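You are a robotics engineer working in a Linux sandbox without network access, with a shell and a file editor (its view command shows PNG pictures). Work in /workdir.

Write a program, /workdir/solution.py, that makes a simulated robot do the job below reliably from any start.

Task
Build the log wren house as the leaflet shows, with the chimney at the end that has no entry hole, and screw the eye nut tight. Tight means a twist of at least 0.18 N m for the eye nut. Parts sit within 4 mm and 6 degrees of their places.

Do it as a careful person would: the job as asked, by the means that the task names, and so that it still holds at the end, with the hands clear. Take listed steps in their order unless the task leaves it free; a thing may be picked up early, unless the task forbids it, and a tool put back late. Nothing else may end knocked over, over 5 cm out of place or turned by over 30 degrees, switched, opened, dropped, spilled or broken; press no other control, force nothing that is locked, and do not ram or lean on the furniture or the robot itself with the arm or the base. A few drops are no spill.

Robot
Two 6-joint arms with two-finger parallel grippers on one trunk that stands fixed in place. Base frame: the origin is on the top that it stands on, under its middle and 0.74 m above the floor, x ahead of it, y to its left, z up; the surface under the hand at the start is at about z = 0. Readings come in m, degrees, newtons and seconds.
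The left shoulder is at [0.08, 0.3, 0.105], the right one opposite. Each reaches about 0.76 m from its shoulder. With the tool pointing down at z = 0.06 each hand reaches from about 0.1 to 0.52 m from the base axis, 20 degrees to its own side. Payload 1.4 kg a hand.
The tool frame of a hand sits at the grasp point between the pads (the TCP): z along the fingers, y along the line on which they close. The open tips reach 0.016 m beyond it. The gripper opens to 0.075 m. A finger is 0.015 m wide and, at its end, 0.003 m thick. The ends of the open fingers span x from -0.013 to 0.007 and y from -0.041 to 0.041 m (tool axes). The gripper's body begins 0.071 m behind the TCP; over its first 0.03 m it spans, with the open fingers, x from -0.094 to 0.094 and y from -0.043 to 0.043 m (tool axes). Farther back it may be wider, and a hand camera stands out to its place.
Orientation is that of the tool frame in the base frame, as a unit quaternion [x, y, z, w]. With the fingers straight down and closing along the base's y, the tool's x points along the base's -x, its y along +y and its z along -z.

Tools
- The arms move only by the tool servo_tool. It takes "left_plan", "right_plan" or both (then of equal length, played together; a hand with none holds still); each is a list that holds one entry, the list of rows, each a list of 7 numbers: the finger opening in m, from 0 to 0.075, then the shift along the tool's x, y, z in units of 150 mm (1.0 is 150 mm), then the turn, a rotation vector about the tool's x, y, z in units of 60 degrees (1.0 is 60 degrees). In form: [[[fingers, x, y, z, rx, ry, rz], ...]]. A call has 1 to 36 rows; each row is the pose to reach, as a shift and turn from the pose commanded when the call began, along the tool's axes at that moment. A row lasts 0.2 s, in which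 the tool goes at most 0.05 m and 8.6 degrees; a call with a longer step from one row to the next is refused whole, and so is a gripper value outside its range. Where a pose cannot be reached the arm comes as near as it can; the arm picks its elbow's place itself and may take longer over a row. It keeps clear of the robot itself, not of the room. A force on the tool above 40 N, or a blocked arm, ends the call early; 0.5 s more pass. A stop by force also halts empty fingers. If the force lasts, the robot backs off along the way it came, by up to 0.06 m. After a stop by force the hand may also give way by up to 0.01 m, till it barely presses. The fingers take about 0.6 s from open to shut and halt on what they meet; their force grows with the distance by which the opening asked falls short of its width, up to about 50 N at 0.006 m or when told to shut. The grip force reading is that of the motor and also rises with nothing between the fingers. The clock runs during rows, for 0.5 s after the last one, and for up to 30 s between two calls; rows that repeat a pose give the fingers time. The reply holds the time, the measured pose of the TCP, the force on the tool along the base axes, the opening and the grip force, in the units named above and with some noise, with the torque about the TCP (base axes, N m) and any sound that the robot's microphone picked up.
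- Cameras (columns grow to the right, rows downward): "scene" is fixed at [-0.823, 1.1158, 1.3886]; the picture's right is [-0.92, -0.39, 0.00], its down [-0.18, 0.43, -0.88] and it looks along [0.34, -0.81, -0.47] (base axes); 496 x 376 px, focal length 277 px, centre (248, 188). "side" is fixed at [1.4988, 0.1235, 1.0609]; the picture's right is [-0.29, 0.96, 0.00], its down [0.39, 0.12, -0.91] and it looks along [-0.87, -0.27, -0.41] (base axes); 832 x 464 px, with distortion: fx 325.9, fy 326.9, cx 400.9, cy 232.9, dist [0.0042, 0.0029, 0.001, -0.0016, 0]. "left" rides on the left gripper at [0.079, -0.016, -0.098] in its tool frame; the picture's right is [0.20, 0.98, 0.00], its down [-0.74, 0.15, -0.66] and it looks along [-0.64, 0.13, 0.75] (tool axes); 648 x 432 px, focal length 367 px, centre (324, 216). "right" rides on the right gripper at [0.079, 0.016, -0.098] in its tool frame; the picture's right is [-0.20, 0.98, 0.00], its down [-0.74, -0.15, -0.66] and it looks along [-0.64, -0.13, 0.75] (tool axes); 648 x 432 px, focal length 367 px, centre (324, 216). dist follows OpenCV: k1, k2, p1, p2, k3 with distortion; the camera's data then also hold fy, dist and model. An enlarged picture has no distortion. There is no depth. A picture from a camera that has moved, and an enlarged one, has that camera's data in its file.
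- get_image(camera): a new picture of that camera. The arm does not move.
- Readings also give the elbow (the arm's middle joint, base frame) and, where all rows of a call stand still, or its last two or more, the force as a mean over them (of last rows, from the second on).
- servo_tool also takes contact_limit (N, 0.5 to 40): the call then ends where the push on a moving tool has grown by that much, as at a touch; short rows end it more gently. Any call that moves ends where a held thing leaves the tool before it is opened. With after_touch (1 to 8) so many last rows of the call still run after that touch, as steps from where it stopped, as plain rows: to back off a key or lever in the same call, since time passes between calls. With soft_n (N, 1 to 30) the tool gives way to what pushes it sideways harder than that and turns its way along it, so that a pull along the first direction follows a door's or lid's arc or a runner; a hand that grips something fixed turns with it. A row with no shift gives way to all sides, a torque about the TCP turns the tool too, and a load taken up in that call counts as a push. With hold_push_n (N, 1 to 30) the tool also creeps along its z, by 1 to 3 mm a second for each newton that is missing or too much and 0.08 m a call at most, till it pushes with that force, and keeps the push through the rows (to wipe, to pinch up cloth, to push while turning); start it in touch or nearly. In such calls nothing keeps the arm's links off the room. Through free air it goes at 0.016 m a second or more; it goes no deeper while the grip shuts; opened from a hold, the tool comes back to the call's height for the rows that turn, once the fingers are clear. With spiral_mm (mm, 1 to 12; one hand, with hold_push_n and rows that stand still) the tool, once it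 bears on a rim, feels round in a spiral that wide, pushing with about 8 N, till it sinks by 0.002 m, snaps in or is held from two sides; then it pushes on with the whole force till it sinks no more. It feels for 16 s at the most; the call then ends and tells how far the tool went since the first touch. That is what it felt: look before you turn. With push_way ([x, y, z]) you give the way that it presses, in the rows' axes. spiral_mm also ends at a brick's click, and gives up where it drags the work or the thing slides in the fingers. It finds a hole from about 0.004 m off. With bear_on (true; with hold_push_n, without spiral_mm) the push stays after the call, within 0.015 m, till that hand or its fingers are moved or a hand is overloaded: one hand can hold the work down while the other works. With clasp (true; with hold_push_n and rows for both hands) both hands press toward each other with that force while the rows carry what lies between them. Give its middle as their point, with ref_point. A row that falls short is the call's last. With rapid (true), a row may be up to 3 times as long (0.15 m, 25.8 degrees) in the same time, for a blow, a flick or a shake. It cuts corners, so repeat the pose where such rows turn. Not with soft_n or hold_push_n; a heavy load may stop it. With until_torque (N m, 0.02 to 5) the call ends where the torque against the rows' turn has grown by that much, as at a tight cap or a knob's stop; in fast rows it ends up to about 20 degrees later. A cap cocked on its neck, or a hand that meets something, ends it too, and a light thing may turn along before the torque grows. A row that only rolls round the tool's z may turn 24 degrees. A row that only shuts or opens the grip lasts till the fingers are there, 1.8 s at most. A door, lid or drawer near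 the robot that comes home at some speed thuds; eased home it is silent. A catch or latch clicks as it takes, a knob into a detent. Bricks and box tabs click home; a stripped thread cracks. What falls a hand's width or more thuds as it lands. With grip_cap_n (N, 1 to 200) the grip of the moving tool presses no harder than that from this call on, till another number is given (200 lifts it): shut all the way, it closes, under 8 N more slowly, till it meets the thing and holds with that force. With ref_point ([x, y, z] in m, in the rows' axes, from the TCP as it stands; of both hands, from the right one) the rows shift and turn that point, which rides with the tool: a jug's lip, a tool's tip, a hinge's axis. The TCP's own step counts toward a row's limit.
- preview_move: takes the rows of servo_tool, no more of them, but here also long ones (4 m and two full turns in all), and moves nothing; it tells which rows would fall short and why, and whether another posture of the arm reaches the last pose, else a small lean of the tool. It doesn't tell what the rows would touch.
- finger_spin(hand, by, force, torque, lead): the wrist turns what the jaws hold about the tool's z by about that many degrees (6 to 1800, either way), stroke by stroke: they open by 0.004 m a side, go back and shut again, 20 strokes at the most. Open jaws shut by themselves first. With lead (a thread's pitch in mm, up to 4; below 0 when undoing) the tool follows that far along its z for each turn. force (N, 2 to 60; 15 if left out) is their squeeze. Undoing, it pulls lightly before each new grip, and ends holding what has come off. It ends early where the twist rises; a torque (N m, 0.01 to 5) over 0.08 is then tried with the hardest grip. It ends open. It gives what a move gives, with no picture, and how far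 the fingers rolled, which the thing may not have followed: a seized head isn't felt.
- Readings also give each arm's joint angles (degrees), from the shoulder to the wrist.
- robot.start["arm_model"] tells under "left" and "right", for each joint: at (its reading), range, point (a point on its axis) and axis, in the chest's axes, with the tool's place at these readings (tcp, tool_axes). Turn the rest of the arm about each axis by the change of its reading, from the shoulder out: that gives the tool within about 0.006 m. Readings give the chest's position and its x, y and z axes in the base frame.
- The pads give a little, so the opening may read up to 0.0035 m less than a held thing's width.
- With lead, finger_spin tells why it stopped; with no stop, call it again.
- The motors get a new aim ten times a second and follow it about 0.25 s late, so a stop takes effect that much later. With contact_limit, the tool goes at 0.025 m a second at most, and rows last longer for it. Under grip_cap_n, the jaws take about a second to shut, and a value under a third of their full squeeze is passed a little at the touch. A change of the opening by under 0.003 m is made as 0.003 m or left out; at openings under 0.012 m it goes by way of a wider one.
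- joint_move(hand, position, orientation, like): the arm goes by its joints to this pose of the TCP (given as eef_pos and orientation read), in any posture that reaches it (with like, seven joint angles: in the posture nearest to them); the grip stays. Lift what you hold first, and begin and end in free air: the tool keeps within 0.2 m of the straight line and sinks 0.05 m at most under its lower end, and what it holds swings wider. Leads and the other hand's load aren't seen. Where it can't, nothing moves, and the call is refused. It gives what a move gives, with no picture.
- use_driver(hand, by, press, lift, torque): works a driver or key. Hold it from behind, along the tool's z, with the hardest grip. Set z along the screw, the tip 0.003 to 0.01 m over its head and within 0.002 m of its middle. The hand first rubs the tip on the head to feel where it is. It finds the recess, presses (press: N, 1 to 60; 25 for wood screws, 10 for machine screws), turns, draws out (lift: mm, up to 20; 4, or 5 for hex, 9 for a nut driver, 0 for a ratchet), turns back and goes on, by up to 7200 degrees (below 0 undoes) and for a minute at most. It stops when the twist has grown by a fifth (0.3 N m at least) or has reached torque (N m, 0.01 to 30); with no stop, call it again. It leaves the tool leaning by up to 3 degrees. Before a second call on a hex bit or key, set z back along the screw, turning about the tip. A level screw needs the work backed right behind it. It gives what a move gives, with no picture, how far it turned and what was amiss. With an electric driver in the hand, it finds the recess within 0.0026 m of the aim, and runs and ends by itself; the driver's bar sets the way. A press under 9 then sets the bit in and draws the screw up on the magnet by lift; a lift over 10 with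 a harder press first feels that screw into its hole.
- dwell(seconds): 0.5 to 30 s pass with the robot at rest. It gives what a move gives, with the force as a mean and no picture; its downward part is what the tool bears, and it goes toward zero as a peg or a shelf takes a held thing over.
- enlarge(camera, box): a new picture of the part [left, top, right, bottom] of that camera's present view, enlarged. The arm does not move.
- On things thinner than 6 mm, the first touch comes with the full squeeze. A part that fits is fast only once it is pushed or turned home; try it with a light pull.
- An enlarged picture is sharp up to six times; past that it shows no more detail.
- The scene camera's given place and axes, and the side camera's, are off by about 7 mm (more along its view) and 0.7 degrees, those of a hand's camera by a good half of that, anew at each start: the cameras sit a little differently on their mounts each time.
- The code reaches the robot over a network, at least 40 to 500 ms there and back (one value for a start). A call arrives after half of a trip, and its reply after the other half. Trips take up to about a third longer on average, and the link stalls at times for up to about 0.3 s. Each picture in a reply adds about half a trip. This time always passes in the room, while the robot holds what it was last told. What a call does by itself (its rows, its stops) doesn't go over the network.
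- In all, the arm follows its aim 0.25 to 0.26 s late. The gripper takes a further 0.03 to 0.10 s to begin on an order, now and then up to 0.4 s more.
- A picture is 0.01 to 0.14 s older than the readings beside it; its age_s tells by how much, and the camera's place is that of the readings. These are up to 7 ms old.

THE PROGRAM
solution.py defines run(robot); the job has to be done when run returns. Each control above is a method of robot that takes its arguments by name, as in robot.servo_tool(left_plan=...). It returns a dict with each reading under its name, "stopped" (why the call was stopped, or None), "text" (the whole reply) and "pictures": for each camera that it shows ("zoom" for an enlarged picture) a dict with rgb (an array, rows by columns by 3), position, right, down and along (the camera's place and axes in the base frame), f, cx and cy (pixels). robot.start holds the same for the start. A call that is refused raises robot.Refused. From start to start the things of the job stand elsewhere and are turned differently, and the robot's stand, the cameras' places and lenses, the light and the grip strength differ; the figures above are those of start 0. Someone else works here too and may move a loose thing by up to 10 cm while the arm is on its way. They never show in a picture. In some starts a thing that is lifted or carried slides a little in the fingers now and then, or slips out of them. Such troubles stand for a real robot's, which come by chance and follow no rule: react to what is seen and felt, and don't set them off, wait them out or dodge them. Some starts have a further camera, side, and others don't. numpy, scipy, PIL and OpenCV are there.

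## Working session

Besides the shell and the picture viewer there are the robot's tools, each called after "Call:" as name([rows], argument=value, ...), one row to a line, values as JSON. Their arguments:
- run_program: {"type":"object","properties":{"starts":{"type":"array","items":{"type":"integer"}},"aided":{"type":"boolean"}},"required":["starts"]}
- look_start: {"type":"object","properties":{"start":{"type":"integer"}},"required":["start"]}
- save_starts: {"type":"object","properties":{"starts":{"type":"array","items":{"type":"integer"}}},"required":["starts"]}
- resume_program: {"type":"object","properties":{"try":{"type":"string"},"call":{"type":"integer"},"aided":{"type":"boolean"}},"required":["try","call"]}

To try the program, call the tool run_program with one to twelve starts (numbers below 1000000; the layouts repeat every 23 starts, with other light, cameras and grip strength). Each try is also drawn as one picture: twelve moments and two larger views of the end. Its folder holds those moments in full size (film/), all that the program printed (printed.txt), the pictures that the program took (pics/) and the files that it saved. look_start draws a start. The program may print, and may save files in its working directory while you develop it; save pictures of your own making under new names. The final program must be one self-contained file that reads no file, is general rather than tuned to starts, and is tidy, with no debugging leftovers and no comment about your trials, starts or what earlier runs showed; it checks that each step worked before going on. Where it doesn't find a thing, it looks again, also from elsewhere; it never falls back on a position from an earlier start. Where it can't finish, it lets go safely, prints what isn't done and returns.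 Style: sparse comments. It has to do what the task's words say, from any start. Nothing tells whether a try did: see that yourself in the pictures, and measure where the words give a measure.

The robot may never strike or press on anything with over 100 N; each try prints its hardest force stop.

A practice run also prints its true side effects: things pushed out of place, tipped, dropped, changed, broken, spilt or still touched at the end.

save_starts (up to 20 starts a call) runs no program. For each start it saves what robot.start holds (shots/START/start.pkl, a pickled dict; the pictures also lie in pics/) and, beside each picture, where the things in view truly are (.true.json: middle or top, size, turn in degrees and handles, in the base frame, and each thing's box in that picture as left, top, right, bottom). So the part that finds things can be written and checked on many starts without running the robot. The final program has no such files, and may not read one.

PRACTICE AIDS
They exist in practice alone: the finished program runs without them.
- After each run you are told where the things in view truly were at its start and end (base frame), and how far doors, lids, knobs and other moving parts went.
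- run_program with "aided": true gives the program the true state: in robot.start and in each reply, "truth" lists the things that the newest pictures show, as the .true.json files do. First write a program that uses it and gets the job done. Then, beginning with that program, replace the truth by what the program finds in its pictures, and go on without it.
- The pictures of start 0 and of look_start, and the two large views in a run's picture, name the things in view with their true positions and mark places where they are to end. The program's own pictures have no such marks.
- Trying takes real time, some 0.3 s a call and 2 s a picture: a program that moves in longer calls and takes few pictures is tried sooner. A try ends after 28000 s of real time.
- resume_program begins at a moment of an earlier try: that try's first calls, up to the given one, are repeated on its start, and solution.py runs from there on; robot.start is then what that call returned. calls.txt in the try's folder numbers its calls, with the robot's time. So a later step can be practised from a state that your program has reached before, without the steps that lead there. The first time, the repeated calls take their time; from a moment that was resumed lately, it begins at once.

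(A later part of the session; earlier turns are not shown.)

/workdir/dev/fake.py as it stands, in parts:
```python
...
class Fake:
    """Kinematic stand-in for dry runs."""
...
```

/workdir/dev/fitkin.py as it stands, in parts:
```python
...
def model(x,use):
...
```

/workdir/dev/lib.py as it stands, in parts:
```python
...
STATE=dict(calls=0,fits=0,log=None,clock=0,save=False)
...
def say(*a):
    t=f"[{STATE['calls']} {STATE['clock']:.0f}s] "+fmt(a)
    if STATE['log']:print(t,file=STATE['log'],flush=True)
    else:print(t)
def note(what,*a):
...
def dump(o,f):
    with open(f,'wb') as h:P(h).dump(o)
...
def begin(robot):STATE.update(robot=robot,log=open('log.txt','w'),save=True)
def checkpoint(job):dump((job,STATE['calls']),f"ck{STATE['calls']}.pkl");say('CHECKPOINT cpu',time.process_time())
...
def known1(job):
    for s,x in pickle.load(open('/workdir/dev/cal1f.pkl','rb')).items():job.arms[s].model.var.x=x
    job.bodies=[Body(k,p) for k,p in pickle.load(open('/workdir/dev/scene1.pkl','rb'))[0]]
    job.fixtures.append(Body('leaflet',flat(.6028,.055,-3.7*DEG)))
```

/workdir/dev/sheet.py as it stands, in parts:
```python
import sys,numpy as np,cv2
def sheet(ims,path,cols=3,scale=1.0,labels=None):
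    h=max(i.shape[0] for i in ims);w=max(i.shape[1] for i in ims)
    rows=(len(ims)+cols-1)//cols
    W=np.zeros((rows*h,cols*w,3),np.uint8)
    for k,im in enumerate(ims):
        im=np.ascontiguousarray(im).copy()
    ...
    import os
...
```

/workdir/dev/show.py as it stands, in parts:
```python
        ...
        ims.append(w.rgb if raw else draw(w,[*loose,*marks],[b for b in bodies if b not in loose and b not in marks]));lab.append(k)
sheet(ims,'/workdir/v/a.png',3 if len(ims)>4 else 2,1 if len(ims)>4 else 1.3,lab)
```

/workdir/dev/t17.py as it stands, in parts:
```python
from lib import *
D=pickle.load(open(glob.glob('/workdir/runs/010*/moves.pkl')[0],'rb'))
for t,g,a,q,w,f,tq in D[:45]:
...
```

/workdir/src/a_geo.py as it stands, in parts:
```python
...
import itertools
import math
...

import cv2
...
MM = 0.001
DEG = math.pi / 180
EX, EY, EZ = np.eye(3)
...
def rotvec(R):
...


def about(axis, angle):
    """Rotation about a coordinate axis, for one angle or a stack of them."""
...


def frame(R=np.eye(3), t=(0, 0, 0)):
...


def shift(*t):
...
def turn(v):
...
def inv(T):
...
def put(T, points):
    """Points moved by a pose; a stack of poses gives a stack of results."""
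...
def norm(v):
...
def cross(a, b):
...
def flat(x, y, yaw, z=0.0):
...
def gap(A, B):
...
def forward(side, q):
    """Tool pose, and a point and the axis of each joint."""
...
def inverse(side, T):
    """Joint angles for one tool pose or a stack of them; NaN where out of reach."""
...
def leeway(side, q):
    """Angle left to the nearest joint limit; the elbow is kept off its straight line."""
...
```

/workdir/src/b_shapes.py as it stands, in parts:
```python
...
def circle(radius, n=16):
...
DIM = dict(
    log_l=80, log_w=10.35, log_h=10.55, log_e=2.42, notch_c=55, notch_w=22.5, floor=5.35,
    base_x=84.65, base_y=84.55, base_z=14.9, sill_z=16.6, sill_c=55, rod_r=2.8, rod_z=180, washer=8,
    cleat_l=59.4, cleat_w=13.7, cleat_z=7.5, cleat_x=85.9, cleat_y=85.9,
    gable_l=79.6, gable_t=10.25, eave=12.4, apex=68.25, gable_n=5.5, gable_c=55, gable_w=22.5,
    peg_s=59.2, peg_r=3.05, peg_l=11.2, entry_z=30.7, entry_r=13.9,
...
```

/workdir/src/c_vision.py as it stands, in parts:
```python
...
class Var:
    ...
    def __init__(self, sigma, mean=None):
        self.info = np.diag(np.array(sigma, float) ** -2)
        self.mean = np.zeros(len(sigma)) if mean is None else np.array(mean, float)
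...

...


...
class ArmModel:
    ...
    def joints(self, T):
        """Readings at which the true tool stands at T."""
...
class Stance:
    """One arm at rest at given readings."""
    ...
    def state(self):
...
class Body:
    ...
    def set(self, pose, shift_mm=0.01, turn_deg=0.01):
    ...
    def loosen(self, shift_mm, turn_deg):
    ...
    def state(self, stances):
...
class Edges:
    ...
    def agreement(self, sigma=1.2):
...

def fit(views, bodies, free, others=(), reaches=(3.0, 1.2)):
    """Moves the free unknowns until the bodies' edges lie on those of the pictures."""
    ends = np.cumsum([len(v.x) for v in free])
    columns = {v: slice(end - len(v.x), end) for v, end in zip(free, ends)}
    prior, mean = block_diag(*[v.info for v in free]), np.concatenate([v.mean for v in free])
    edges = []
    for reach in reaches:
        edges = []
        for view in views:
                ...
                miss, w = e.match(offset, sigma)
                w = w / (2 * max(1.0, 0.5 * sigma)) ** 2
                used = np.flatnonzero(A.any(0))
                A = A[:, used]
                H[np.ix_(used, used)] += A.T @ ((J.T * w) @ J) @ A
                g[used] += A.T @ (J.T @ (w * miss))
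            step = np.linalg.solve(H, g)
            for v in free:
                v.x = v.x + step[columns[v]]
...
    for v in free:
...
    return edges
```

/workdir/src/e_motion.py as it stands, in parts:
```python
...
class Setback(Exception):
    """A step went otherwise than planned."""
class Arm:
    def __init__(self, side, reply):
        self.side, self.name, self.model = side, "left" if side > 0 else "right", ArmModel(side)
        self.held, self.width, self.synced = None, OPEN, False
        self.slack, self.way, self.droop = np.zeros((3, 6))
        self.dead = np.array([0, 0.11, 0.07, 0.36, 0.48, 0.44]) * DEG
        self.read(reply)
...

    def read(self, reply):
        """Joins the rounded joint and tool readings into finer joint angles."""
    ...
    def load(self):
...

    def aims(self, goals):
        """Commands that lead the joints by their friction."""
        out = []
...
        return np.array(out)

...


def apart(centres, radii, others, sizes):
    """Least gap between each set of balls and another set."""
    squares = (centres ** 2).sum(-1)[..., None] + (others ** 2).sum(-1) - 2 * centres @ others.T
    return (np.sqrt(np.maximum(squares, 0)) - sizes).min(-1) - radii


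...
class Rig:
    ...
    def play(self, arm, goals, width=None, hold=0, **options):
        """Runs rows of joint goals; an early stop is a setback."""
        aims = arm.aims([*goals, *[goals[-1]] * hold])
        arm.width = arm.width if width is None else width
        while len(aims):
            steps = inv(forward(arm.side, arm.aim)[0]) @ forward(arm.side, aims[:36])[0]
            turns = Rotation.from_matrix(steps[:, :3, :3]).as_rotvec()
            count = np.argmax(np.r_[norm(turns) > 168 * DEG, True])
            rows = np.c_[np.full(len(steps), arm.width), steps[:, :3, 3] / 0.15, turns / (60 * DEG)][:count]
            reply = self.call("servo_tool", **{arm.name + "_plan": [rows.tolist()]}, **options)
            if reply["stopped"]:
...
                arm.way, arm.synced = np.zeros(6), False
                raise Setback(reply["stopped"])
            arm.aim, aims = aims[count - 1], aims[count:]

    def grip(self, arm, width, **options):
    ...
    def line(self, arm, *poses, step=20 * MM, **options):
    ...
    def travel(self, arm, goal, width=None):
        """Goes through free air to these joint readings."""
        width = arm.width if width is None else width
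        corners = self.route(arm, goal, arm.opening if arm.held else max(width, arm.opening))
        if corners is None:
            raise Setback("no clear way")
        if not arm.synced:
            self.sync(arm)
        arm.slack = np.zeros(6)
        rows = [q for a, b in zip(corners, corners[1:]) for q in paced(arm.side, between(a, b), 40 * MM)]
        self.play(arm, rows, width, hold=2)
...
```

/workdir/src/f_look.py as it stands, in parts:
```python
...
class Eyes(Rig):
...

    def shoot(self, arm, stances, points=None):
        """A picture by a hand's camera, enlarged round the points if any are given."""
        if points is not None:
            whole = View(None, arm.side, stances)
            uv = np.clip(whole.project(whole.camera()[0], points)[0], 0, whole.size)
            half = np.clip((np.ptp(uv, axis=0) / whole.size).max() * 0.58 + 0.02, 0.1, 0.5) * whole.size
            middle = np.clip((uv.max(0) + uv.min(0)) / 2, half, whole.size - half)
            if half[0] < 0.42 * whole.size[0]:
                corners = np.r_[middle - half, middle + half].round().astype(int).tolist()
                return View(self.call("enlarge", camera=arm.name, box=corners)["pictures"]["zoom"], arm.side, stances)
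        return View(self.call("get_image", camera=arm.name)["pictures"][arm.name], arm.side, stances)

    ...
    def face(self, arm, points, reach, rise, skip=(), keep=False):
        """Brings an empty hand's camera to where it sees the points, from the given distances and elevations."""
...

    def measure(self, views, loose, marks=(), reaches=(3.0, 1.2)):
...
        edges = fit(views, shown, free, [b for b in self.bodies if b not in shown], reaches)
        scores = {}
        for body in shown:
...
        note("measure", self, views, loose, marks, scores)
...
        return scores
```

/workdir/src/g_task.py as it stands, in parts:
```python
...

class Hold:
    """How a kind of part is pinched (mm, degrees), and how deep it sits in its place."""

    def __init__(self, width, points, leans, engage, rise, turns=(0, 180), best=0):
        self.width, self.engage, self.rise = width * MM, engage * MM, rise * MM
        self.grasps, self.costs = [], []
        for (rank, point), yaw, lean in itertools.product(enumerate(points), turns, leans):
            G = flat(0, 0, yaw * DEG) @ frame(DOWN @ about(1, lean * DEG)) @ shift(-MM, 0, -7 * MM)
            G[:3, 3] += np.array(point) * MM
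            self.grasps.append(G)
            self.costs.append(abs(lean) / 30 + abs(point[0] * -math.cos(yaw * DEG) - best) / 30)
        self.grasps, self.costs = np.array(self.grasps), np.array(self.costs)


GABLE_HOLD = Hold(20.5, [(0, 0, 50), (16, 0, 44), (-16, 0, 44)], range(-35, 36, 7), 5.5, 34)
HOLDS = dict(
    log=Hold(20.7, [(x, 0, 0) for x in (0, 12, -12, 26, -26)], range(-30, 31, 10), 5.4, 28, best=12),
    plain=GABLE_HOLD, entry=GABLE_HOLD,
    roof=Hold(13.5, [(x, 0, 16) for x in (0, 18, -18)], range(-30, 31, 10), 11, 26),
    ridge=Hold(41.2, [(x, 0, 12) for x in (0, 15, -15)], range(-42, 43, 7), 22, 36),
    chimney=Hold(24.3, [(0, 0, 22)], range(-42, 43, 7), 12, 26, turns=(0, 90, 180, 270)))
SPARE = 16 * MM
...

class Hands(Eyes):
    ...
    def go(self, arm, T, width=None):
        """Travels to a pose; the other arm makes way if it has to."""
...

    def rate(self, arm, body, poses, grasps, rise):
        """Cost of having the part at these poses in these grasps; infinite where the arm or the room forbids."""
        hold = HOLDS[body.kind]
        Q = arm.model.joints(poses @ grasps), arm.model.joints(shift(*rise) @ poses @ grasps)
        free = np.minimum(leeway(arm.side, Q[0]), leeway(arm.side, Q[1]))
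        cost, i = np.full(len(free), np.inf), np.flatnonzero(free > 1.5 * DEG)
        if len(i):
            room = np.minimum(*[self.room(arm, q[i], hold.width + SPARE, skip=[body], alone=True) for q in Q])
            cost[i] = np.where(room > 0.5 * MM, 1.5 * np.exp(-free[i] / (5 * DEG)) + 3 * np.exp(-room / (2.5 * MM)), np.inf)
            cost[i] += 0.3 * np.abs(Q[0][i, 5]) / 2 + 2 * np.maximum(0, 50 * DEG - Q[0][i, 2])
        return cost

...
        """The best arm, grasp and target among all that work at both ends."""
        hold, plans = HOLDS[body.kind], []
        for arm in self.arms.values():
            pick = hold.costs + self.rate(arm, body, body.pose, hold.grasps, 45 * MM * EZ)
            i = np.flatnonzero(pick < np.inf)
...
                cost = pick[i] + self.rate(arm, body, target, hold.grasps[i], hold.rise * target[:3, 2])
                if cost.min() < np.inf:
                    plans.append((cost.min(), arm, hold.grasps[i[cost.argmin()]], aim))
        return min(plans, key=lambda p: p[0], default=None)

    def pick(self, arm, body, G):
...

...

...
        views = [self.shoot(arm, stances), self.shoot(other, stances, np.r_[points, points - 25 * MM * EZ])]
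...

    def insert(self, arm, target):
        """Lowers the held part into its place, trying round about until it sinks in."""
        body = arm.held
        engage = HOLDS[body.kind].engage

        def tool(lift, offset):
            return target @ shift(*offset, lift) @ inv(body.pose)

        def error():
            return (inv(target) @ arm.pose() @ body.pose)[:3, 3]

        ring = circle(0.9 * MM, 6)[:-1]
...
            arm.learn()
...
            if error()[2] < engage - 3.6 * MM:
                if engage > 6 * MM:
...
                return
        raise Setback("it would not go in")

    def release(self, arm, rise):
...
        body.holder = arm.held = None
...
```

```bash
cd /workdir && python - <<'E'
def sub(f,a,b):
    s=open(f).read();assert a in s,(f,a);open(f,'w').write(s.replace(a,b))
def between(f,a,b,new):
    s=open(f).read();i=s.index(a);j=s.index(b,i) if b else len(s);open(f,'w').write(s[:i]+new+s[j:])
f='src/e_motion.py'
sub(f,"self.aim = self.goal = self.q\n\n    def read","self.aim = self.goal = self.at = self.q\n\n    def read")
sub(f,"[0.02, 0.12, 0.08, 0.36, 0.5, 0.47]","[0, 0.11, 0.07, 0.36, 0.48, 0.44]")
between(f,"    def aims(self","def apart",'''    def aims(self, goals):
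        """Commands that lead the joints by their friction."""
        out = []
        for self.goal in goals:
            moved = np.abs(self.goal - self.at) > 0.1 * DEG
            self.way = np.where(moved, np.sign(self.goal - self.at), self.way)
            self.at = np.where(moved, self.goal, self.at)
            out.append(self.goal + self.dead * self.way + self.droop)
        return np.array(out)

    def learn(self, gain=0.3):
        """In free air, what is left of a move tells of the load, and of where the wrist has stuck."""
        wrist = np.arange(6) > 2
        miss = np.clip(self.goal - self.q, -0.6 * DEG, 0.6 * DEG)
        self.droop = 0.85 * self.droop + gain * miss * np.where(wrist, np.abs(self.way), 1)
        self.at, self.way = np.where(wrist, self.q, self.at), np.where(wrist, 0, self.way)


''')
sub(f,"arm.aim = arm.goal = arm.q\n","arm.aim = arm.goal = arm.at = arm.q\n")
sub(f,"        self.play(arm, rows, width, hold=2)\n        arm.learn()","        self.play(arm, rows, width, hold=2)\n        arm.learn(0.1)")
f='src/c_vision.py'
sub(f,"def fit(views, bodies, free, others=(), reaches=(3.0, 1.2)):","def fit(views, bodies, free, others=(), reaches=(3.0, 1.2)):")
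sub(f,"                v.x = v.x + step[columns[v]]\n    return edges","""                v.x = v.x + step[columns[v]]
    covariance = np.linalg.inv(H)
    for v in free:
        v.covariance = covariance[columns[v], columns[v]]
    return edges""")
sub(f,"""        self.x = self.mean.copy()
""","""        self.x, self.covariance = self.mean.copy(), np.linalg.inv(self.info)

    def commit(self):
        self.mean, self.info = self.x.copy(), np.linalg.inv(self.covariance)
""")
f='src/f_look.py'
between(f,"    def stances(self","    def shoot",'''    def stances(self):
        stances = {side: Stance(arm.model, arm.q, arm.opening) for side, arm in self.arms.items()}
        for side, arm in self.arms.items():
            stances[side].slack.x = arm.slack
        return stances

''')
between(f,"    def measure(self",None,'''    def measure(self, views, loose, marks=(), reaches=(3.0, 1.2)):
        """Fits the loose bodies to the views; with landmarks, the arms' own errors as well."""
        shown, stances = [*loose, *marks], views[0].stances
        arms = [self.arms[side] for side in {v.side for v in views}] if marks else []
        free = [b.var for b in shown] + [v for arm in arms for v in (arm.model.var, stances[arm.side].slack)]
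        edges = fit(views, shown, free, [b for b in self.bodies if b not in shown], reaches)
        scores = {}
        for body in shown:
            scores[body] = np.concatenate([e.agreement() for e in edges if e.body is body] + [np.zeros(12)]).mean()
        note("measure", self, views, loose, marks, scores)
        for arm in arms:
            arm.slack = stances[arm.side].slack.x
            arm.model.var.commit()
        return scores
''')
f='src/b_shapes.py'
sub(f,"sill_z=16.2","sill_z=16.6")
f='src/g_task.py'
sub(f,"COURSE = 10.9 * MM","COURSE = 11 * MM")
between(f,"    def survey_hold",None,'''    def marks(self):
        """The house so far, each part free to have shifted within its play."""
        for body in self.built:
            body.loosen([0.5, 0.5, 0.15], [0.6 if body.kind in ("plain", "entry") else 0.15, 0.15, 0.3])
        return [self.base, *self.built]

    def inspect(self, arm, body):
        """Measures a part against the house, by both cameras."""
        other, stances = self.arms[-arm.side], self.stances()
        points = put(body.state(stances)[0], body.shape.balls)
        views = [self.shoot(arm, stances), self.shoot(other, stances, np.r_[points, points - 25 * MM * EZ])]
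        return self.measure(views, [body], self.marks())[body]

    def insert(self, arm, target):
        """Lowers the held part into its place, trying round about until it sinks in."""
        body = arm.held
        engage = HOLDS[body.kind].engage

        def tool(lift, offset):
            return target @ shift(*offset, lift) @ inv(body.pose)

        def error():
            return (inv(target) @ arm.pose() @ body.pose)[:3, 3]

        ring = circle(0.9 * MM, 6)[:-1]
        for offset in [(0, 0), (0, 0), (0, 0), *ring, *(1.9 * ring[:, ::-1])]:
            self.line(arm, tool(engage + 5 * MM, offset), tool(engage + 2.5 * MM, offset), step=8 * MM, hold=1)
            arm.learn()
            note("log", "  hover", error() * 1e3, (arm.q - arm.goal) / DEG)
            self.line(arm, tool(engage - 8 * MM, offset), step=3 * MM, hold=1)
            note("log", "  peck", np.array(offset) * 1e3, error() * 1e3, rotvec(inv(target) @ arm.pose() @ body.pose) / DEG, (arm.q - arm.goal) / DEG)
            if error()[2] < engage - 3.6 * MM:
                if engage > 6 * MM:
                    self.line(arm, tool(-3 * MM, offset), step=4 * MM, hold=1)
                    note("log", "  down", error() * 1e3)
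                return
        raise Setback("it would not go in")

    def release(self, arm, rise):
        body, pose = arm.held, arm.pose()
        body.holder = arm.held = None
        body.set(pose @ body.pose)
        self.line(arm, pose, width=HOLDS[body.kind].width + SPARE, hold=3)
        self.line(arm, shift(*rise) @ pose, step=12 * MM, hold=2)
        arm.learn(0.1)

    def place(self, arm, aim):
        body, target = arm.held, aim()
        rise = HOLDS[body.kind].rise * target[:3, 2]
        self.go(arm, shift(*rise) @ target @ inv(body.pose))
        points = put(arm.pose() @ body.pose, body.shape.balls)
        self.face(self.arms[-arm.side], points, (0.22, 0.32), (12, 40), skip=[body], keep=True)
        body.loosen([3, 1.5, 2], [2, 3, 1.5])
        self.inspect(arm, body)
        target = aim()
        self.insert(arm, target)
        self.release(arm, rise)
        body.set(target, 2, 2)
        self.inspect(arm, body)
        E = inv(target) @ body.pose
        note("log", "PLACED", body.kind, E[:3, 3] * 1e3, rotvec(E) / DEG, body.pose[:3, 3] * 1e3)

    def wall(self, course, sign, flip):
        """Place of a log or gable: by the plan, drawn toward the notches of the logs below."""
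        spot = (sign * 0.055, 0, math.pi / 2 + flip) if course % 2 else (0, sign * 0.055, flip)
        T = self.base.pose @ flat(*spot, DIM["sill_z"] * MM + min(course, 6) * COURSE)
        if course == 1:
            return T
        notches = np.array([put(inv(T) @ b.pose, (s * 0.055, 0, 0)) for s in (1, -1)
                            for b in self.built[2 * course - 4:2 * course - 2]])
        a, b = (notches[norm(notches[:, :2] - (s * 0.055, 0)).argmin()] for s in (1, -1))
        return T @ flat(*(0.7 * (a + b)[:2] / 2), 0.7 * (a - b)[1] / 0.11)

    def slope(self, sign, flip):
        """Place of a roof board, on the gables' pegs."""
        pitch = math.atan2(DIM["apex"] - DIM["eave"], DIM["gable_l"])
        feet = [put(turn(EY * s * pitch), EX * s * DIM["peg_s"] * MM) + EZ * DIM["apex"] * MM for s in (1, -1)]
        gables = sorted(self.built[12:14], key=lambda b: b.pose[0, 3])
        near, far = (max(put(b.pose, feet), key=lambda p: sign * p[1]) for b in gables)
        heading = math.atan2((far - near)[1], (far - near)[0])
        return flat(*((near + far) / 2)[:2], heading, (near + far)[2] / 2) @ turn(-EX * sign * pitch) @ flat(0, 0, flip)

    def crest(self):
        height = np.mean([b.pose[2, 3] for b in self.built[12:14]]) + (DIM["apex"] + 6.8 - DIM["ridge_v"]) * MM
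        return self.base.pose @ shift(0, 0, height)

    def flue(self, quarter):
        return self.built[16].pose @ flat(DIM["stub_x"] * MM, 0, quarter * math.pi / 2, DIM["ridge_h"] * MM)

    def vacancies(self):
        """What the leaflet asks for next: kinds of part, each with a function that gives its place."""
        n, flips = len(self.built), (0, math.pi)
        if n < 14:
            wanted = [("log" if n < 12 else "plain" if s > 0 else "entry", partial(self.wall, n // 2 + 1, s, f))
                      for s in (1, -1) for f in flips]
        elif n < 16:
            wanted = [("roof", partial(self.slope, s, f)) for s in (1, -1) for f in flips]
        else:
            wanted = [("ridge", self.crest)] if n == 16 else [("chimney", partial(self.flue, k)) for k in range(4)]
        return [(kind, aim) for kind, aim in wanted if all(gap(aim(), b.pose)[0] > 9 * MM for b in self.built[-1:])]
''')
sub(f,'''            for target in targets if len(i) else ():
                cost''','''            for aim in aims if len(i) else ():
                target = aim()
                cost''')
sub(f,"def plan(self, body, targets)","def plan(self, body, aims)")
sub(f,"hold.grasps[i[cost.argmin()]], target))","hold.grasps[i[cost.argmin()]], aim))")
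sub('src/a_geo.py',"import math\n","import math\nfrom functools import partial\n")
E
cat > dev/mech.py <<'E'
from lib import *
def setup(robot):
    job=Hands(robot);known1(job);job.built=[];job.base=next(b for b in job.bodies if b.kind=='base');return job
def build(job,n):
    while len(job.built)<n:
        W=job.vacancies();P=[]
        L=[b for b in job.bodies if b.kind in [k for k,_ in W] and b not in job.built]
        L.sort(key=lambda b:(b.pose[1,3]<0,norm(b.pose[:2,3]-job.base.pose[:2,3])))
        for b in L:
            p=job.plan(b,[a for k,a in W if k==b.kind])
            if p:break
        else:say('no plan for',[b.kind for b in L]);return
        c,arm,G,aim=p;say('PLAN',b.kind,b.pose[:3,3],c,arm.name,inv(G)[:3,3]*1e3,'lean',math.acos(-G[2,2])/DEG,aim()[:3,3]*1e3)
        job.robot.shut=HOLDS[b.kind].width-.002
        job.pick(arm,b,G);job.place(arm,aim);job.built.append(b)
        if STATE['save']:checkpoint(job)
if __name__=='__main__':
    from fake import Fake
    job=setup(Fake())
    job.measure=lambda v,l,m=(),reaches=0:{b:1 for b in l}
    build(job,18);say(time.process_time())
E
cd dev && python mech.py 2>&1 | grep -v "peck\|grip\|PLACED\|hover\|down" | tail -9
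```

```text
[103 169s] PLAN log [ 0.33 -0.16  0.01] 1.87 right [-11.   0.   7.] lean 0.00 [335.13 -29.87  60.63]
[121 202s] PLAN log [ 0.38 -0.16  0.01] 2.97 right [-10.82   0.     9.08] lean 10.00 [335.12  80.13  60.61]
[140 240s] PLAN log [ 0.27 -0.16  0.01] 1.95 right [-11.   0.   7.] lean 0.00 [280.13  25.13  71.64]
[156 265s] PLAN log [ 0.15 -0.12  0.01] 2.48 left [-10.82   0.     9.08] lean 10.00 [390.13  25.14  71.6 ]
[174 301s] PLAN log [ 0.43 -0.19  0.01] 2.19 right [-11.   0.   7.] lean 0.00 [335.14 -29.87  82.63]
[192 333s] PLAN log [ 0.48 -0.21  0.01] 3.42 right [-10.28   0.    11.1 ] lean 20.00 [335.12  80.13  82.61]
[210 367s] PLAN plain [0.47 0.02 0.  ] 1.24 left [24.47  0.   51.15] lean 28.00 [390.13  25.14  82.6 ]
[228 399s] no plan for ['entry']
[228 399s] 19.56
```

```bash
cd /workdir && cat > dev/ed.py <<'E'
def sub(f,a,b):
    f='/workdir/src/'+f if '/' not in f else f
    s=open(f).read();assert s.count(a)==1,(f,s.count(a),a);open(f,'w').write(s.replace(a,b))
def between(f,a,b,new):
    f='/workdir/src/'+f if '/' not in f else f
    s=open(f).read();i=s.index(a);j=s.index(b,i) if b else len(s);open(f,'w').write(s[:i]+new+s[j:])
E
cd dev && python - <<'E'
from ed import *
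f='g_task.py'
between(f,"class Hold:","GABLE_HOLD",'''class Hold:
    """How a kind of part is pinched (mm, degrees), and how deep it sits in its place."""

    def __init__(self, width, points, leans, engage, rise, turns=(0, 180), best=0, rolls=(0,)):
        self.width, self.engage, self.rise = width * MM, engage * MM, rise * MM
        rows = []
        for point, yaw, lean, roll in itertools.product(points, turns, leans, rolls):
            G = flat(0, 0, yaw * DEG) @ frame(DOWN @ about(1, lean * DEG)) @ shift(-MM, 0, -7 * MM)
            at = shift(np.array(point) * MM)
            cost = abs(lean) / 30 + abs(point[0] * -math.cos(yaw * DEG) - best) / 30 + abs(roll) / 5
            rows.append((at @ G, at @ turn(EX * roll * DEG) @ G, cost, self.width + SPARE + abs(roll) * 0.7 * MM))
        self.grasps, self.reaches, self.costs, self.openings = map(np.array, zip(*rows))


SPARE = 16 * MM
''')
sub(f,"SPARE = 16 * MM\nCOURSE","COURSE")
sub(f,"range(-35, 36, 7), 5.5, 34)","range(-42, 43, 7), 5.5, 34, rolls=(0, 8, -8, 16, -16, 24, -24))")
between(f,"    def rate(self","    def marks",'''    def rate(self, arm, body, tools, rise, opening):
        """Cost of having the tool at these poses and risen from them; infinite where the arm or the room forbids."""
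        Q = arm.model.joints(tools), arm.model.joints(shift(*rise) @ tools)
        free = np.minimum(leeway(arm.side, Q[0]), leeway(arm.side, Q[1]))
        cost, i = np.full(len(free), np.inf), np.flatnonzero(free > 1.5 * DEG)
        if len(i):
            room = np.minimum(*[self.room(arm, q[i], opening, skip=[body], alone=True) for q in Q])
            cost[i] = np.where(room > 0.5 * MM, 1.5 * np.exp(-free[i] / (5 * DEG)) + 3 * np.exp(-room / (2.5 * MM)), np.inf)
            cost[i] += 0.3 * np.abs(Q[0][i, 5]) / 2 + 2 * np.maximum(0, 50 * DEG - Q[0][i, 2])
        return cost

    def plan(self, body, aims):
        """The best arm, grasp and target among all that work at both ends."""
        hold, plans = HOLDS[body.kind], []
        for arm in self.arms.values():
            pick = hold.costs.copy()
            for opening in np.unique(hold.openings):
                i = hold.openings == opening
                pick[i] += self.rate(arm, body, body.pose @ hold.reaches[i], 45 * MM * EZ, opening)
            i = np.argsort(pick)[:min(150, np.isfinite(pick).sum())]
            for aim in aims if len(i) else ():
                target = aim()
                cost = pick[i] + self.rate(arm, body, target @ hold.grasps[i], hold.rise * target[:3, 2], hold.width + SPARE)
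                if cost.min() < np.inf:
                    plans.append((cost.min(), arm, i[cost.argmin()], aim))
        return min(plans, key=lambda p: p[0], default=None)

    def pick(self, arm, body, k):
        hold, up = HOLDS[body.kind], shift(0, 0, 45 * MM)
        G = hold.reaches[k]
        self.go(arm, up @ body.pose @ G, OPEN)
        body.loosen([4, 4, 0.3], [0.3, 0.3, 3])
        score = self.measure([self.shoot(arm, self.stances())], [body], reaches=(6, 2.5, 1.2))[body]
        if score < 0.3:
            raise Setback("not where it was")
        self.grip(arm, hold.openings[k])
        self.line(arm, shift(0, 0, 8 * MM) @ body.pose @ G, step=15 * MM, hold=1)
        arm.learn()
        self.line(arm, body.pose @ G, step=4 * MM, hold=1)
        pose = inv(arm.pose()) @ body.pose @ G @ inv(hold.grasps[k])
        self.grip(arm, 0.0, hold=1)
        note("log", "grip", body.kind, arm.opening * 1e3, (pose - inv(hold.grasps[k]))[:3, 3] * 1e3)
        if abs(arm.opening + MM - hold.width) > 4 * MM:
            raise Setback("the grip missed")
        body.holder, arm.held = arm.side, body
        body.set(pose)
        self.line(arm, up @ arm.pose(arm.goal), step=15 * MM, hold=1)
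        arm.learn(0.1)
        body.loosen([3, 0.5, 3], [1, 4, 1])
        self.measure([self.shoot(arm, self.stances())], [body], reaches=(6, 2.5, 1.2))

''')
sub('/workdir/dev/mech.py',"c,arm,G,aim=p;say(","c,arm,k,aim=p;G=HOLDS[b.kind].reaches[k];say(")
sub('/workdir/dev/mech.py',"'lean',math.acos(-G[2,2])/DEG","'lean',math.acos(-G[2,2])/DEG,'roll',math.asin(G[2,1])/DEG")
sub('/workdir/dev/mech.py',"job.pick(arm,b,G)","job.pick(arm,b,k)")
E
python mech.py 2>&1 | grep -v "peck\|grip\|PLACED\|hover\|down" | tail -7
```

```text
[203 344s] PLAN log [ 0.48 -0.21  0.01] 3.42 right [-10.28   0.    11.1 ] lean 20.00 roll 0.00 [335.12  80.13  82.61]
[222 378s] PLAN plain [0.47 0.02 0.  ] 1.24 left [24.47  0.   51.15] lean 28.00 roll 0.00 [390.13  25.14  82.6 ]
[241 411s] PLAN entry [0.57 0.36 0.  ] 2.99 left [12.98 -6.96 55.04] lean 16.08 roll 8.00 [280.13  25.13  82.64]
[260 447s] PLAN roof [0.3  0.39 0.  ] 0.32 left [ 1.  0. 23.] lean 0.00 roll 0.00 [335.14  73.6  116.86]
[279 478s] PLAN roof [ 0.22 -0.32  0.  ] 0.31 right [ 1.  0. 23.] lean 0.00 roll 0.00 [335.15 -23.32 116.87]
[298 508s] no plan for ['ridge']
[298 508s] 23.68
```

```bash
cd /workdir && cat > solution.py <<'E'
import sys;sys.path.insert(0,'/workdir/dev')
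from mech import *
def run(robot):
    begin(robot);job=setup(robot)
    try:build(job,16)
    except Exception:say(traceback.format_exc())
E
```

```text
(no output)
```

Call:
run_program(starts=[1])

```text
start 1: the program ran to its end; ended at 185 s after 99 calls; force stops 0; side effects: none; picture: runs/011_start1/film.png
truly, at the start (base frame, m): notched log middle [0.155, 0.242, 0.011], turned -105.0 degrees; notched log middle [0.271, 0.212, 0.011], turned -100.0 degrees; notched log middle [0.322, 0.227, 0.011], turned -90.0 degrees; notched log middle [0.376, 0.213, 0.011], turned -86.0 degrees; notched log middle [0.149, -0.119, 0.011], turned 66.0 degrees; notched log middle [0.43, 0.221, 0.011], turned -91.0 degrees; notched log middle [0.485, 0.241, 0.011], turned -101.0 degrees; notched log middle [0.267, -0.157, 0.011], turned -107.0 degrees; notched log middle [0.479, -0.209, 0.011], turned -82.0 degrees; notched log middle [0.329, -0.159, 0.011], turned -91.0 degrees; notched log middle [0.377, -0.158, 0.011], turned -84.0 degrees; notched log middle [0.429, -0.195, 0.011], turned -89.0 degrees; entry gable middle [0.568, 0.364, 0.035], turned -78.0 degrees; plain gable middle [0.472, 0.022, 0.035], turned -76.0 degrees; roof board middle [0.299, 0.388, 0.011], turned -95.0 degrees; roof board middle [0.224, -0.323, 0.011], turned 87.0 degrees
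truly, at the end (base frame, m): notched log middle [0.155, 0.242, 0.011], turned -105.0 degrees; notched log middle [0.391, 0.027, 0.028], turned -90.0 degrees; notched log middle [0.336, 0.082, 0.039], turned 0.0 degrees; notched log middle [0.281, 0.026, 0.028], turned -90.0 degrees; notched log middle [0.149, -0.119, 0.011], turned 66.0 degrees; notched log middle [0.335, -0.028, 0.039], turned 0.0 degrees; notched log middle [0.281, 0.026, 0.051], turned -90.0 degrees; notched log middle [0.267, -0.157, 0.011], turned -107.0 degrees; notched log middle [0.479, -0.209, 0.011], turned -82.0 degrees; notched log middle [0.329, -0.159, 0.011], turned -91.0 degrees; notched log middle [0.377, -0.158, 0.011], turned -84.0 degrees; notched log middle [0.429, -0.195, 0.011], turned -89.0 degrees; entry gable middle [0.568, 0.364, 0.035], turned -78.0 degrees; plain gable middle [0.472, 0.022, 0.035], turned -76.0 degrees; roof board middle [0.299, 0.388, 0.011], turned -95.0 degrees; roof board middle [0.224, -0.323, 0.011], turned 87.0 degrees
```

```bash
cd /workdir && cut -c1-190 runs/011*/log.txt
```

```text
[0 0s] PLAN log [0.38 0.21 0.01] 2.30 left [-11.   0.   7.] lean 0.00 roll 0.00 [280.11  25.12  27.64]
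[3 5s]  fit log 0.76 d=[1.55 0.17 0.3 ] [ 0.01 -0.35 -0.14]
[7 11s] grip log 20.00 [-1.13 -0.34  0.85]
[9 13s]  fit log 0.76 d=[-2.08  0.36  0.84] [0.11 0.13 0.24]
[14 25s]  fit log 0.84 d=[-0.87  0.72 -0.35] [-1.06  0.41 -0.2 ] marks 0.77 [-0.    0.    0.    0.01  0.    0.  ] [ 0. -0. -0. -0. -0. -0.]
[15 27s]   hover [-0.43  0.23  8.68] [ 0.09 -0.01 -0.16  0.27 -0.08  0.31]
[16 30s]   peck [0. 0.] [ 0.01 -0.71 -0.41] [-0.3   0.19 -0.25] [-0.04  0.06 -0.59  0.84 -0.15  0.22]
[20 33s]  fit log 0.83 d=[-0.81  0.59  0.35] [-1.21  0.09 -0.15] marks 0.75 [ 0.12  0.04  0.02 -0.02  0.03  0.02] [ 0.   -0.    0.01  0.   -0.01 -0.01]
[20 33s] PLACED log [-0.81  0.59  0.35] [-1.21  0.09 -0.15] [280.7   25.93  27.99]
[20 33s] CHECKPOINT cpu 2.40
[20 33s] PLAN log [0.27 0.21 0.01] 2.61 left [-11.   0.   7.] lean 0.00 roll 0.00 [390.11  25.13  27.6 ]
[22 38s]  fit log 0.76 d=[-1.19  1.32  0.1 ] [ 0.03 -0.11 -0.02]
[26 45s] grip log 20.00 [1.13 0.25 0.13]
[28 47s]  fit log 0.77 d=[0.2  0.8  0.66] [ 0.1   0.24 -0.25]
[32 56s]  fit log 0.58 d=[ 0.16 -0.15 -0.13] [-0.5  -0.23  0.  ] marks 0.70 [-0.09 -0.01  0.    0.02 -0.01  0.04] [0.09 0.08 0.03 0.05 0.02 0.1 ]
[33 59s]   hover [-1.03 -1.34  6.1 ] [ 0.05  0.45 -0.3   0.61 -0.2   0.15]
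[34 61s]   peck [0. 0.] [-1.35 -1.46  3.66] [-0.01  0.35 -0.09] [-0.1  -0.43 -0.66  1.34  0.25  0.  ]
[35 63s]   hover [ 0.26  2.13 10.5 ] [ 0.04 -0.46  0.16 -0.5   0.36 -0.08]
[36 65s]   peck [0. 0.] [ 0.07 -0.03 -0.52] [-0.01 -0.16  0.06] [ 0.04 -0.17 -0.22  0.27 -0.12 -0.02]
[40 69s]  fit log 0.75 d=[ 0.19 -1.13  0.21] [-0.55 -0.1  -0.26] marks 0.75 [-0.12  0.02  0.03  0.04 -0.06  0.01] [-0.11 -0.06  0.08  0.11  0.09  0.02]
[40 69s] PLACED log [ 0.19 -1.13  0.21] [-0.55 -0.1  -0.26] [388.98  24.94  27.81]
[40 69s] CHECKPOINT cpu 4.04
[40 69s] PLAN log [0.32 0.23 0.01] 1.90 left [-11.   0.   7.] lean 0.00 roll 0.00 [335.41  80.45  38.61]
[42 73s]  fit log 0.80 d=[0.04 0.27 0.04] [ 0.   -0.08 -0.12]
[46 80s] grip log 20.00 [ 0.65  0.66 -0.13]
[48 82s]  fit log 0.76 d=[ 0.15  0.47 -0.46] [-0.03 -0.12 -0.19]
[52 92s]  fit log 0.68 d=[ 1.43 -1.33  0.06] [ 0.02  0.1  -0.25] marks 0.67 [-0.04 -0.   -0.03 -0.06 -0.01  0.06] [-0.17 -0.04 -0.    0.02 -0.02  0.02]
[53 94s]   hover [0.28 0.9  7.08] [ 0.05 -0.02  0.21 -0.2   0.15  0.23]
[54 97s]   peck [0. 0.] [-0.73  0.53  1.62] [0.01 0.06 0.01] [ 0.02 -0.36 -0.47  0.88 -0.03  0.01]
[58 100s]  fit log 0.78 d=[0.12 0.98 0.81] [ 0.42  0.06 -0.27] marks 0.79 [-0.02  0.05 -0.03 -0.1   0.1  -0.03] [-0.18 -0.1  -0.03  0.11  0.02  0.  ]
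[58 100s] PLACED log [0.12 0.98 0.81] [ 0.42  0.06 -0.27] [335.24  81.48  39.42]
[58 100s] CHECKPOINT cpu 5.18
[58 100s] PLAN log [0.43 0.22 0.01] 2.03 left [-11.   0.   7.] lean 0.00 roll 0.00 [334.71 -29.58  38.63]
[60 106s]  fit log 0.78 d=[-0.72  0.99  0.03] [-0.02  0.21 -0.05]
[64 112s] grip log 20.20 [ 0.79 -0.03  1.33]
[66 114s]  fit log 0.72 d=[ 0.39 -0.28  0.15] [ 0.1  -0.39 -0.12]
[71 132s]  fit log 0.73 d=[0.06 0.01 0.24] [ 0.22  0.12 -0.06] marks 0.64 [ 0.15 -0.03  0.01  0.01  0.12 -0.01] [-0.12 -0.05 -0.04  0.07  0.06  0.04]
[72 135s]   hover [-0.92  0.25  8.34] [ 0.06 -0.07  0.06  0.14 -0.3  -0.05]
[73 137s]   peck [0. 0.] [-1.35  1.4   3.57] [-0.01  0.1   0.03] [ 0.04 -0.56 -0.45  1.06 -0.08  0.01]
[74 139s]   hover [ 1.69 -0.73  9.75] [ 0.05 -0.08 -0.34 -0.04  0.12  0.  ]
[75 142s]   peck [0. 0.] [-0.92  0.37 -0.42] [ 0.07  0.13 -0.01] [-0.03 -0.12 -0.27  0.52 -0.05 -0.03]
[79 145s]  fit log 0.76 d=[-1.1   1.26  0.27] [ 0.55 -0.05 -0.1 ] marks 0.70 [ 0.16 -0.01  0.03  0.05  0.11 -0.03] [-0.16 -0.02  0.    0.02  0.09 -0.05]
[79 145s] PLACED log [-1.1   1.26  0.27] [ 0.55 -0.05 -0.1 ] [333.65 -28.7   38.9 ]
[79 145s] CHECKPOINT cpu 7.52
[79 145s] PLAN log [0.49 0.24 0.01] 1.84 left [-11.   0.   7.] lean 0.00 roll 0.00 [279.57  26.34  49.64]
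[81 153s]  fit log 0.77 d=[-0.97  0.17 -0.01] [ 0.01  0.22 -0.01]
[85 160s] grip log 20.00 [ 0.18 -0.51  0.05]
[87 162s]  fit log 0.76 d=[ 0.87  0.11 -0.98] [-0.09 -0.47 -0.48]
[90 168s]  fit log 0.78 d=[-0.71  0.11  0.58] [0.03 0.52 0.28] marks 0.71 [ 0.16  0.03 -0.02 -0.03  0.05  0.1 ] [-0.03  0.01  0.01  0.03  0.06  0.08]
[91 171s]   hover [ 0.03 -0.29  8.6 ] [-0.07 -0.13  0.01  0.03  0.07 -0.06]
[92 173s]   peck [0. 0.] [-1.8   0.03  4.5 ] [0.28 0.23 0.09] [ 0.01 -0.58 -0.8   1.4   0.36 -0.08]
[93 175s]   hover [-0.45  0.88  7.5 ] [-0.02  0.14 -0.07  0.01  0.38 -0.1 ]
[94 177s]   peck [0. 0.] [-0.74 -0.65  0.32] [-0.15  0.14  0.1 ] [ 0.01 -0.14 -0.46  0.79 -0.04 -0.08]
[98 181s]  fit log 0.73 d=[ 0.4  -1.17  1.01] [ 0.61  0.39 -0.31] marks 0.74 [-0.06  0.11 -0.01 -0.18  0.07  0.13] [-0.14  0.02  0.05  0.08  0.02 -0.05]
[98 181s] PLACED log [ 0.4  -1.17  1.01] [ 0.61  0.39 -0.31] [278.51  25.33  50.65]
[98 181s] CHECKPOINT cpu 10.08
[98 181s] PLAN log [0.15 0.24 0.01] 2.08 left [-11.   0.   7.] lean 0.00 roll 0.00 [389.46  25.39  49.6 ]
[99 185s] STOPPED servo_tool stopped in row 9 (left hand): the arm was blocked (arm near the robot's body); the commanded pose is now the measured one
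[99 185s]   TEXT left hand out of reach, approached as far as the arm can: row 9 (row 9: the arm would meet the robot's body; short by 0.004 m and 0.0 degrees)
[99 185s]   TEXT stops so far: 1
[99 185s]   TEXT stopped in row 9 (left hand): the arm was blocked (arm near the robot's body); the commanded pose is now the measured one
[99 185s] Traceback (most recent call last):
  File "solution.py", line 5, in run
    try:build(job,16)
        ~~~~~^^^^^^^^
  File "/workdir/dev/mech.py", line 15, in build
    job.pick(arm,b,k);job.place(arm,aim);job.built.append(b)
    ~~~~~~~~^^^^^^^^^
  File "/workdir/src/g_task.py", line 77, in pick
    self.go(arm, up @ body.pose @ G, OPEN)
    ~~~~~~~^^^^^^^^^^^^^^^^^^^^^^^^^^^^^^^
  File "/workdir/src/g_task.py", line 40, in go
    self.travel(arm, goal, width)
    ~~~~~~~~~~~^^^^^^^^^^^^^^^^^^
  File "/workdir/src/e_motion.py", line 226, in travel
    self.play(arm, rows, width, hold=2)
    ~~~~~~~~~^^^^^^^^^^^^^^^^^^^^^^^^^^
  File "/workdir/src/e_motion.py", line 149, in play
    raise Setback(reply["stopped"])
lib.Setback: stopped in row 9 (left hand): the arm was blocked (arm near the robot's body); the commanded pose is now the measured one
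```

```bash
cd /workdir/dev && cat > t18.py <<'E'
from lib import *
D=pickle.load(open(glob.glob('/workdir/runs/010*/moves.pkl')[0],'rb'))
TAU=[];E=[];W=[]
for t,g,a,q,w,f,tq in D:
    T,p,ax=forward(1,q);TAU.append(-(cross(ax,T[:3,3]-p)@f+ax@np.array(tq)));E.append((a-q)/DEG);W.append(w)
TAU,E,W=map(np.array,(TAU,E,W))
im=np.full((800,1500,3),255,np.uint8)
for j in range(6):
    ox,oy=250+(j%3)*500,200+(j//3)*400;s=170/np.abs(TAU[:,j]).max()
    cv2.line(im,(ox-230,oy),(ox+230,oy),(200,200,200));cv2.line(im,(ox,oy-190),(ox,oy+190),(200,200,200))
    for e,t,w in zip(E[:,j],TAU[:,j],W[:,j]):cv2.circle(im,(int(ox+e*220),int(oy-t*s)),3,(255,0,0) if w>0 else (0,0,255),-1)
    cv2.putText(im,f'j{j+1} max {np.abs(TAU[:,j]).max():.2f} Nm; x +-1deg',(ox-230,oy-175),0,.6,(0,0,0))
sheet([im],'/workdir/v/a.png',1)
for i in range(15,30):print(D[i][0],TAU[i],E[i],(D[i][3]-D[i-1][3])/DEG)
E
python t18.py
```

```text
arrive [ 0.09 -0.15 -1.27 -1.11  0.1   0.11] [ 0.06  0.29 -0.3   0.46 -0.13 -0.75] [  3.43  15.75 -25.64   9.93  -0.16 -36.05]
dwell [-0.06 -0.45 -1.19 -0.81  0.02  0.02] [ 0.04  0.28 -0.28  0.47 -0.13 -0.63] [ 0.02  0.01 -0.02 -0.01  0.   -0.11]
z-20 [ 0.34  0.5   1.14  0.69  0.03 -0.1 ] [ 0.02 -0.05  0.22 -0.45 -0.13 -0.55] [ 0.   -0.06  4.39 -4.39 -0.   -0.1 ]
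z-30 [-0.09  0.3   0.58  0.26 -0.12 -0.08] [ 0.05  0.27 -0.13 -0.16 -0.14 -0.55] [-0.05 -0.01  2.54 -2.54  0.01 -0.01]
z-20 [ 0.18 -0.59 -1.51 -0.98  0.14  0.09] [ 0.03 -0.19  0.22  0.12 -0.14 -0.55] [ 0.03  0.16 -2.7   2.69 -0.    0.02]
z-30 [ 0.13  0.31  0.9   0.59 -0.03 -0.14] [ 0.    0.18 -0.09 -0.16 -0.09 -0.53] [ 0.02 -0.07  2.66 -2.69 -0.05 -0.04]
z-21 [ 0.08 -0.47 -0.79 -0.38  0.04 -0.03] [ 0.04 -0.11 -0.2   0.51 -0.11 -0.45] [-0.04 -0.01 -2.    2.07  0.02 -0.07]
z-23 [ 0.31 -0.22 -0.58 -0.42  0.12  0.04] [-0.1  -0.16  0.35 -0.5  -0.09 -0.44] [ 0.14  0.06  0.05 -0.16 -0.02 -0.01]
z-25 [-0.04  0.38 -0.03 -0.35 -0.08  0.01] [-0.03 -0.23  0.65 -0.77 -0.09 -0.41] [-0.08  0.08  0.14 -0.18 -0.   -0.04]
z-27 [-0.11  0.5   0.78  0.31 -0.17 -0.09] [-0.08 -0.16  0.5  -0.79 -0.1  -0.48] [ 0.05 -0.06  0.58 -0.44  0.01  0.07]
z-29 [ 0.16  0.23  0.51  0.27 -0.01 -0.06] [-0.01  0.07  0.23 -0.51 -0.09 -0.45] [-0.07  0.03  0.71 -0.72 -0.   -0.03]
dwell [ 0.31  0.36  0.57  0.2   0.05 -0.06] [ 0.    0.07  0.19 -0.46 -0.09 -0.44] [-0.01 -0.01  0.03 -0.05 -0.   -0.01]
trim [ 0.39 -0.03  0.8   0.76  0.17 -0.13] [ 0.03  0.03 -0.06 -0.31  0.07 -0.38] [ 0.01  0.02  0.33 -0.22  0.12  0.01]
trim [ 0.18 -0.64 -1.03 -0.52  0.19  0.06] [-0.06 -0.03 -0.13 -0.16  0.26 -0.38] [ 0.09  0.01 -0.08 -0.07 -0.    0.04]
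trim [ 0.1  -0.09  0.23  0.29  0.06 -0.07] [-0.11 -0.06 -0.21 -0.04  0.46 -0.37] [-0.   -0.02 -0.01  0.02  0.   -0.  ]
```

View /workdir/v/a.png

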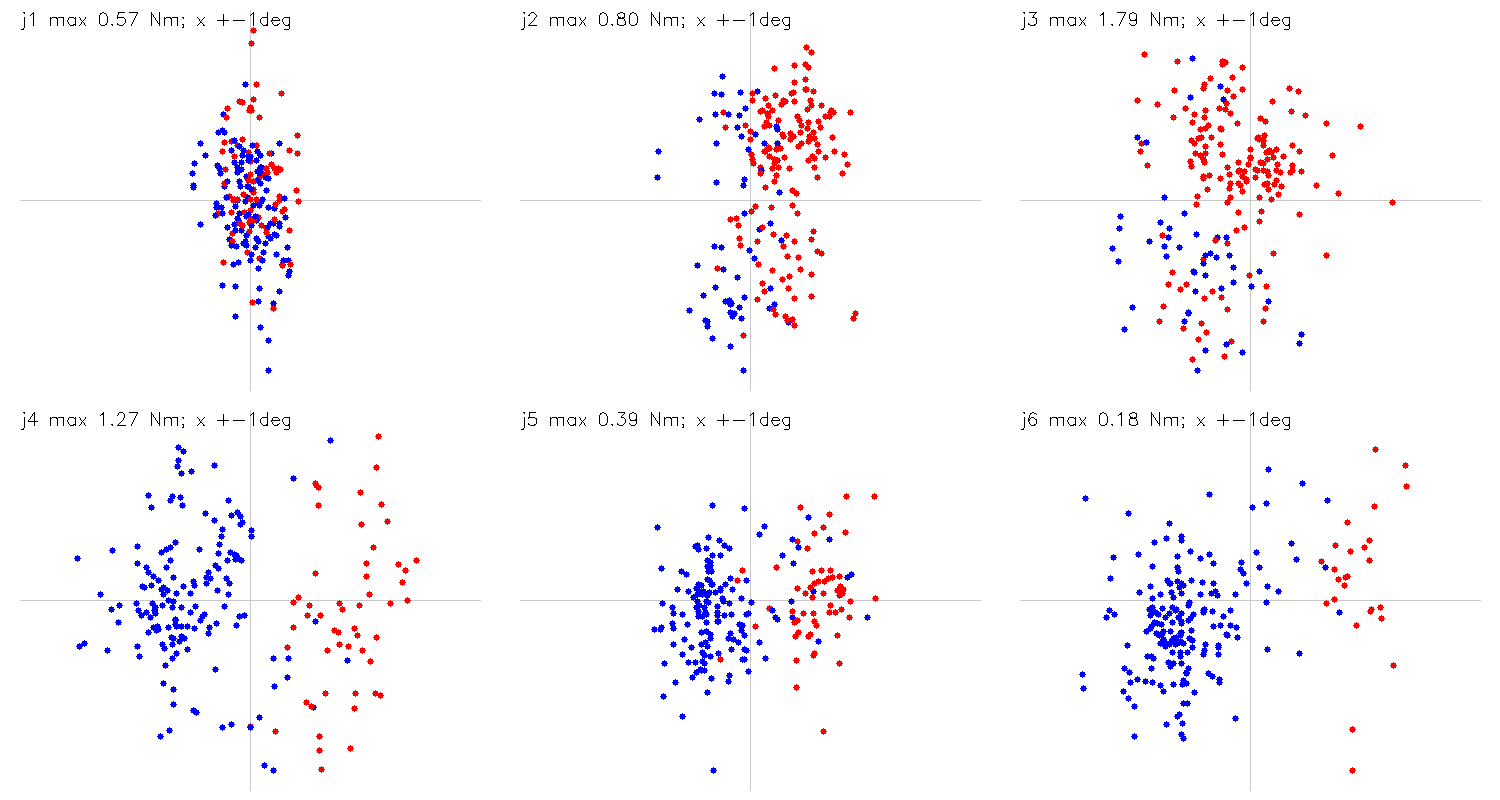

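```bash
cd /workdir && cat > solution.py <<'E'
import sys;sys.path.insert(0,'/workdir/dev')
from mech import *
def run(robot):
    begin(robot);job=setup(robot);arm=job.arms[1];rng=np.random.default_rng(0);D=[]
    q0=arm.q.copy();T0=forward(1,q0)[0]
    def pre(q):
        Q=np.linspace(q0,q,37)[1:];S=inv(T0)@forward(1,Q)[0];v=Rotation.from_matrix(S[:,:3,:3]).as_rotvec()
        if norm(v).max()>170*DEG:return
        rows=np.c_[np.full(36,.04),S[:,:3,3]/.15,v/DEG/60]
        try:r=robot.preview_move(left_plan=[rows.tolist()])
        except robot.Refused as e:say('ref',str(e)[:200]);return
        D.append((Q,r['text']))
        if len(D)<4:say(list(r.keys()),r['text'])
    for box in (((.02,.18),(.17,.42),(.03,.2)),((-.02,.16),(-.08,.17),(.02,.2)),((.25,.5),(-.32,-.1),(.05,.3))):
        n=len(D)
        while len(D)<n+(90 if box[0][0]<.2 else 50):
            T=frame(rot(np.r_[rng.normal(size=2)*.4,0])@about(2,rng.uniform(-3.2,3.2))@DOWN,[rng.uniform(*b) for b in box]);q=inverse(1,T)
            if leeway(1,q)>2*DEG:pre(q)
    pickle.dump((D,job.arms[-1].q),open('pre.pkl','wb'))
E
```

```text
(no output)
```

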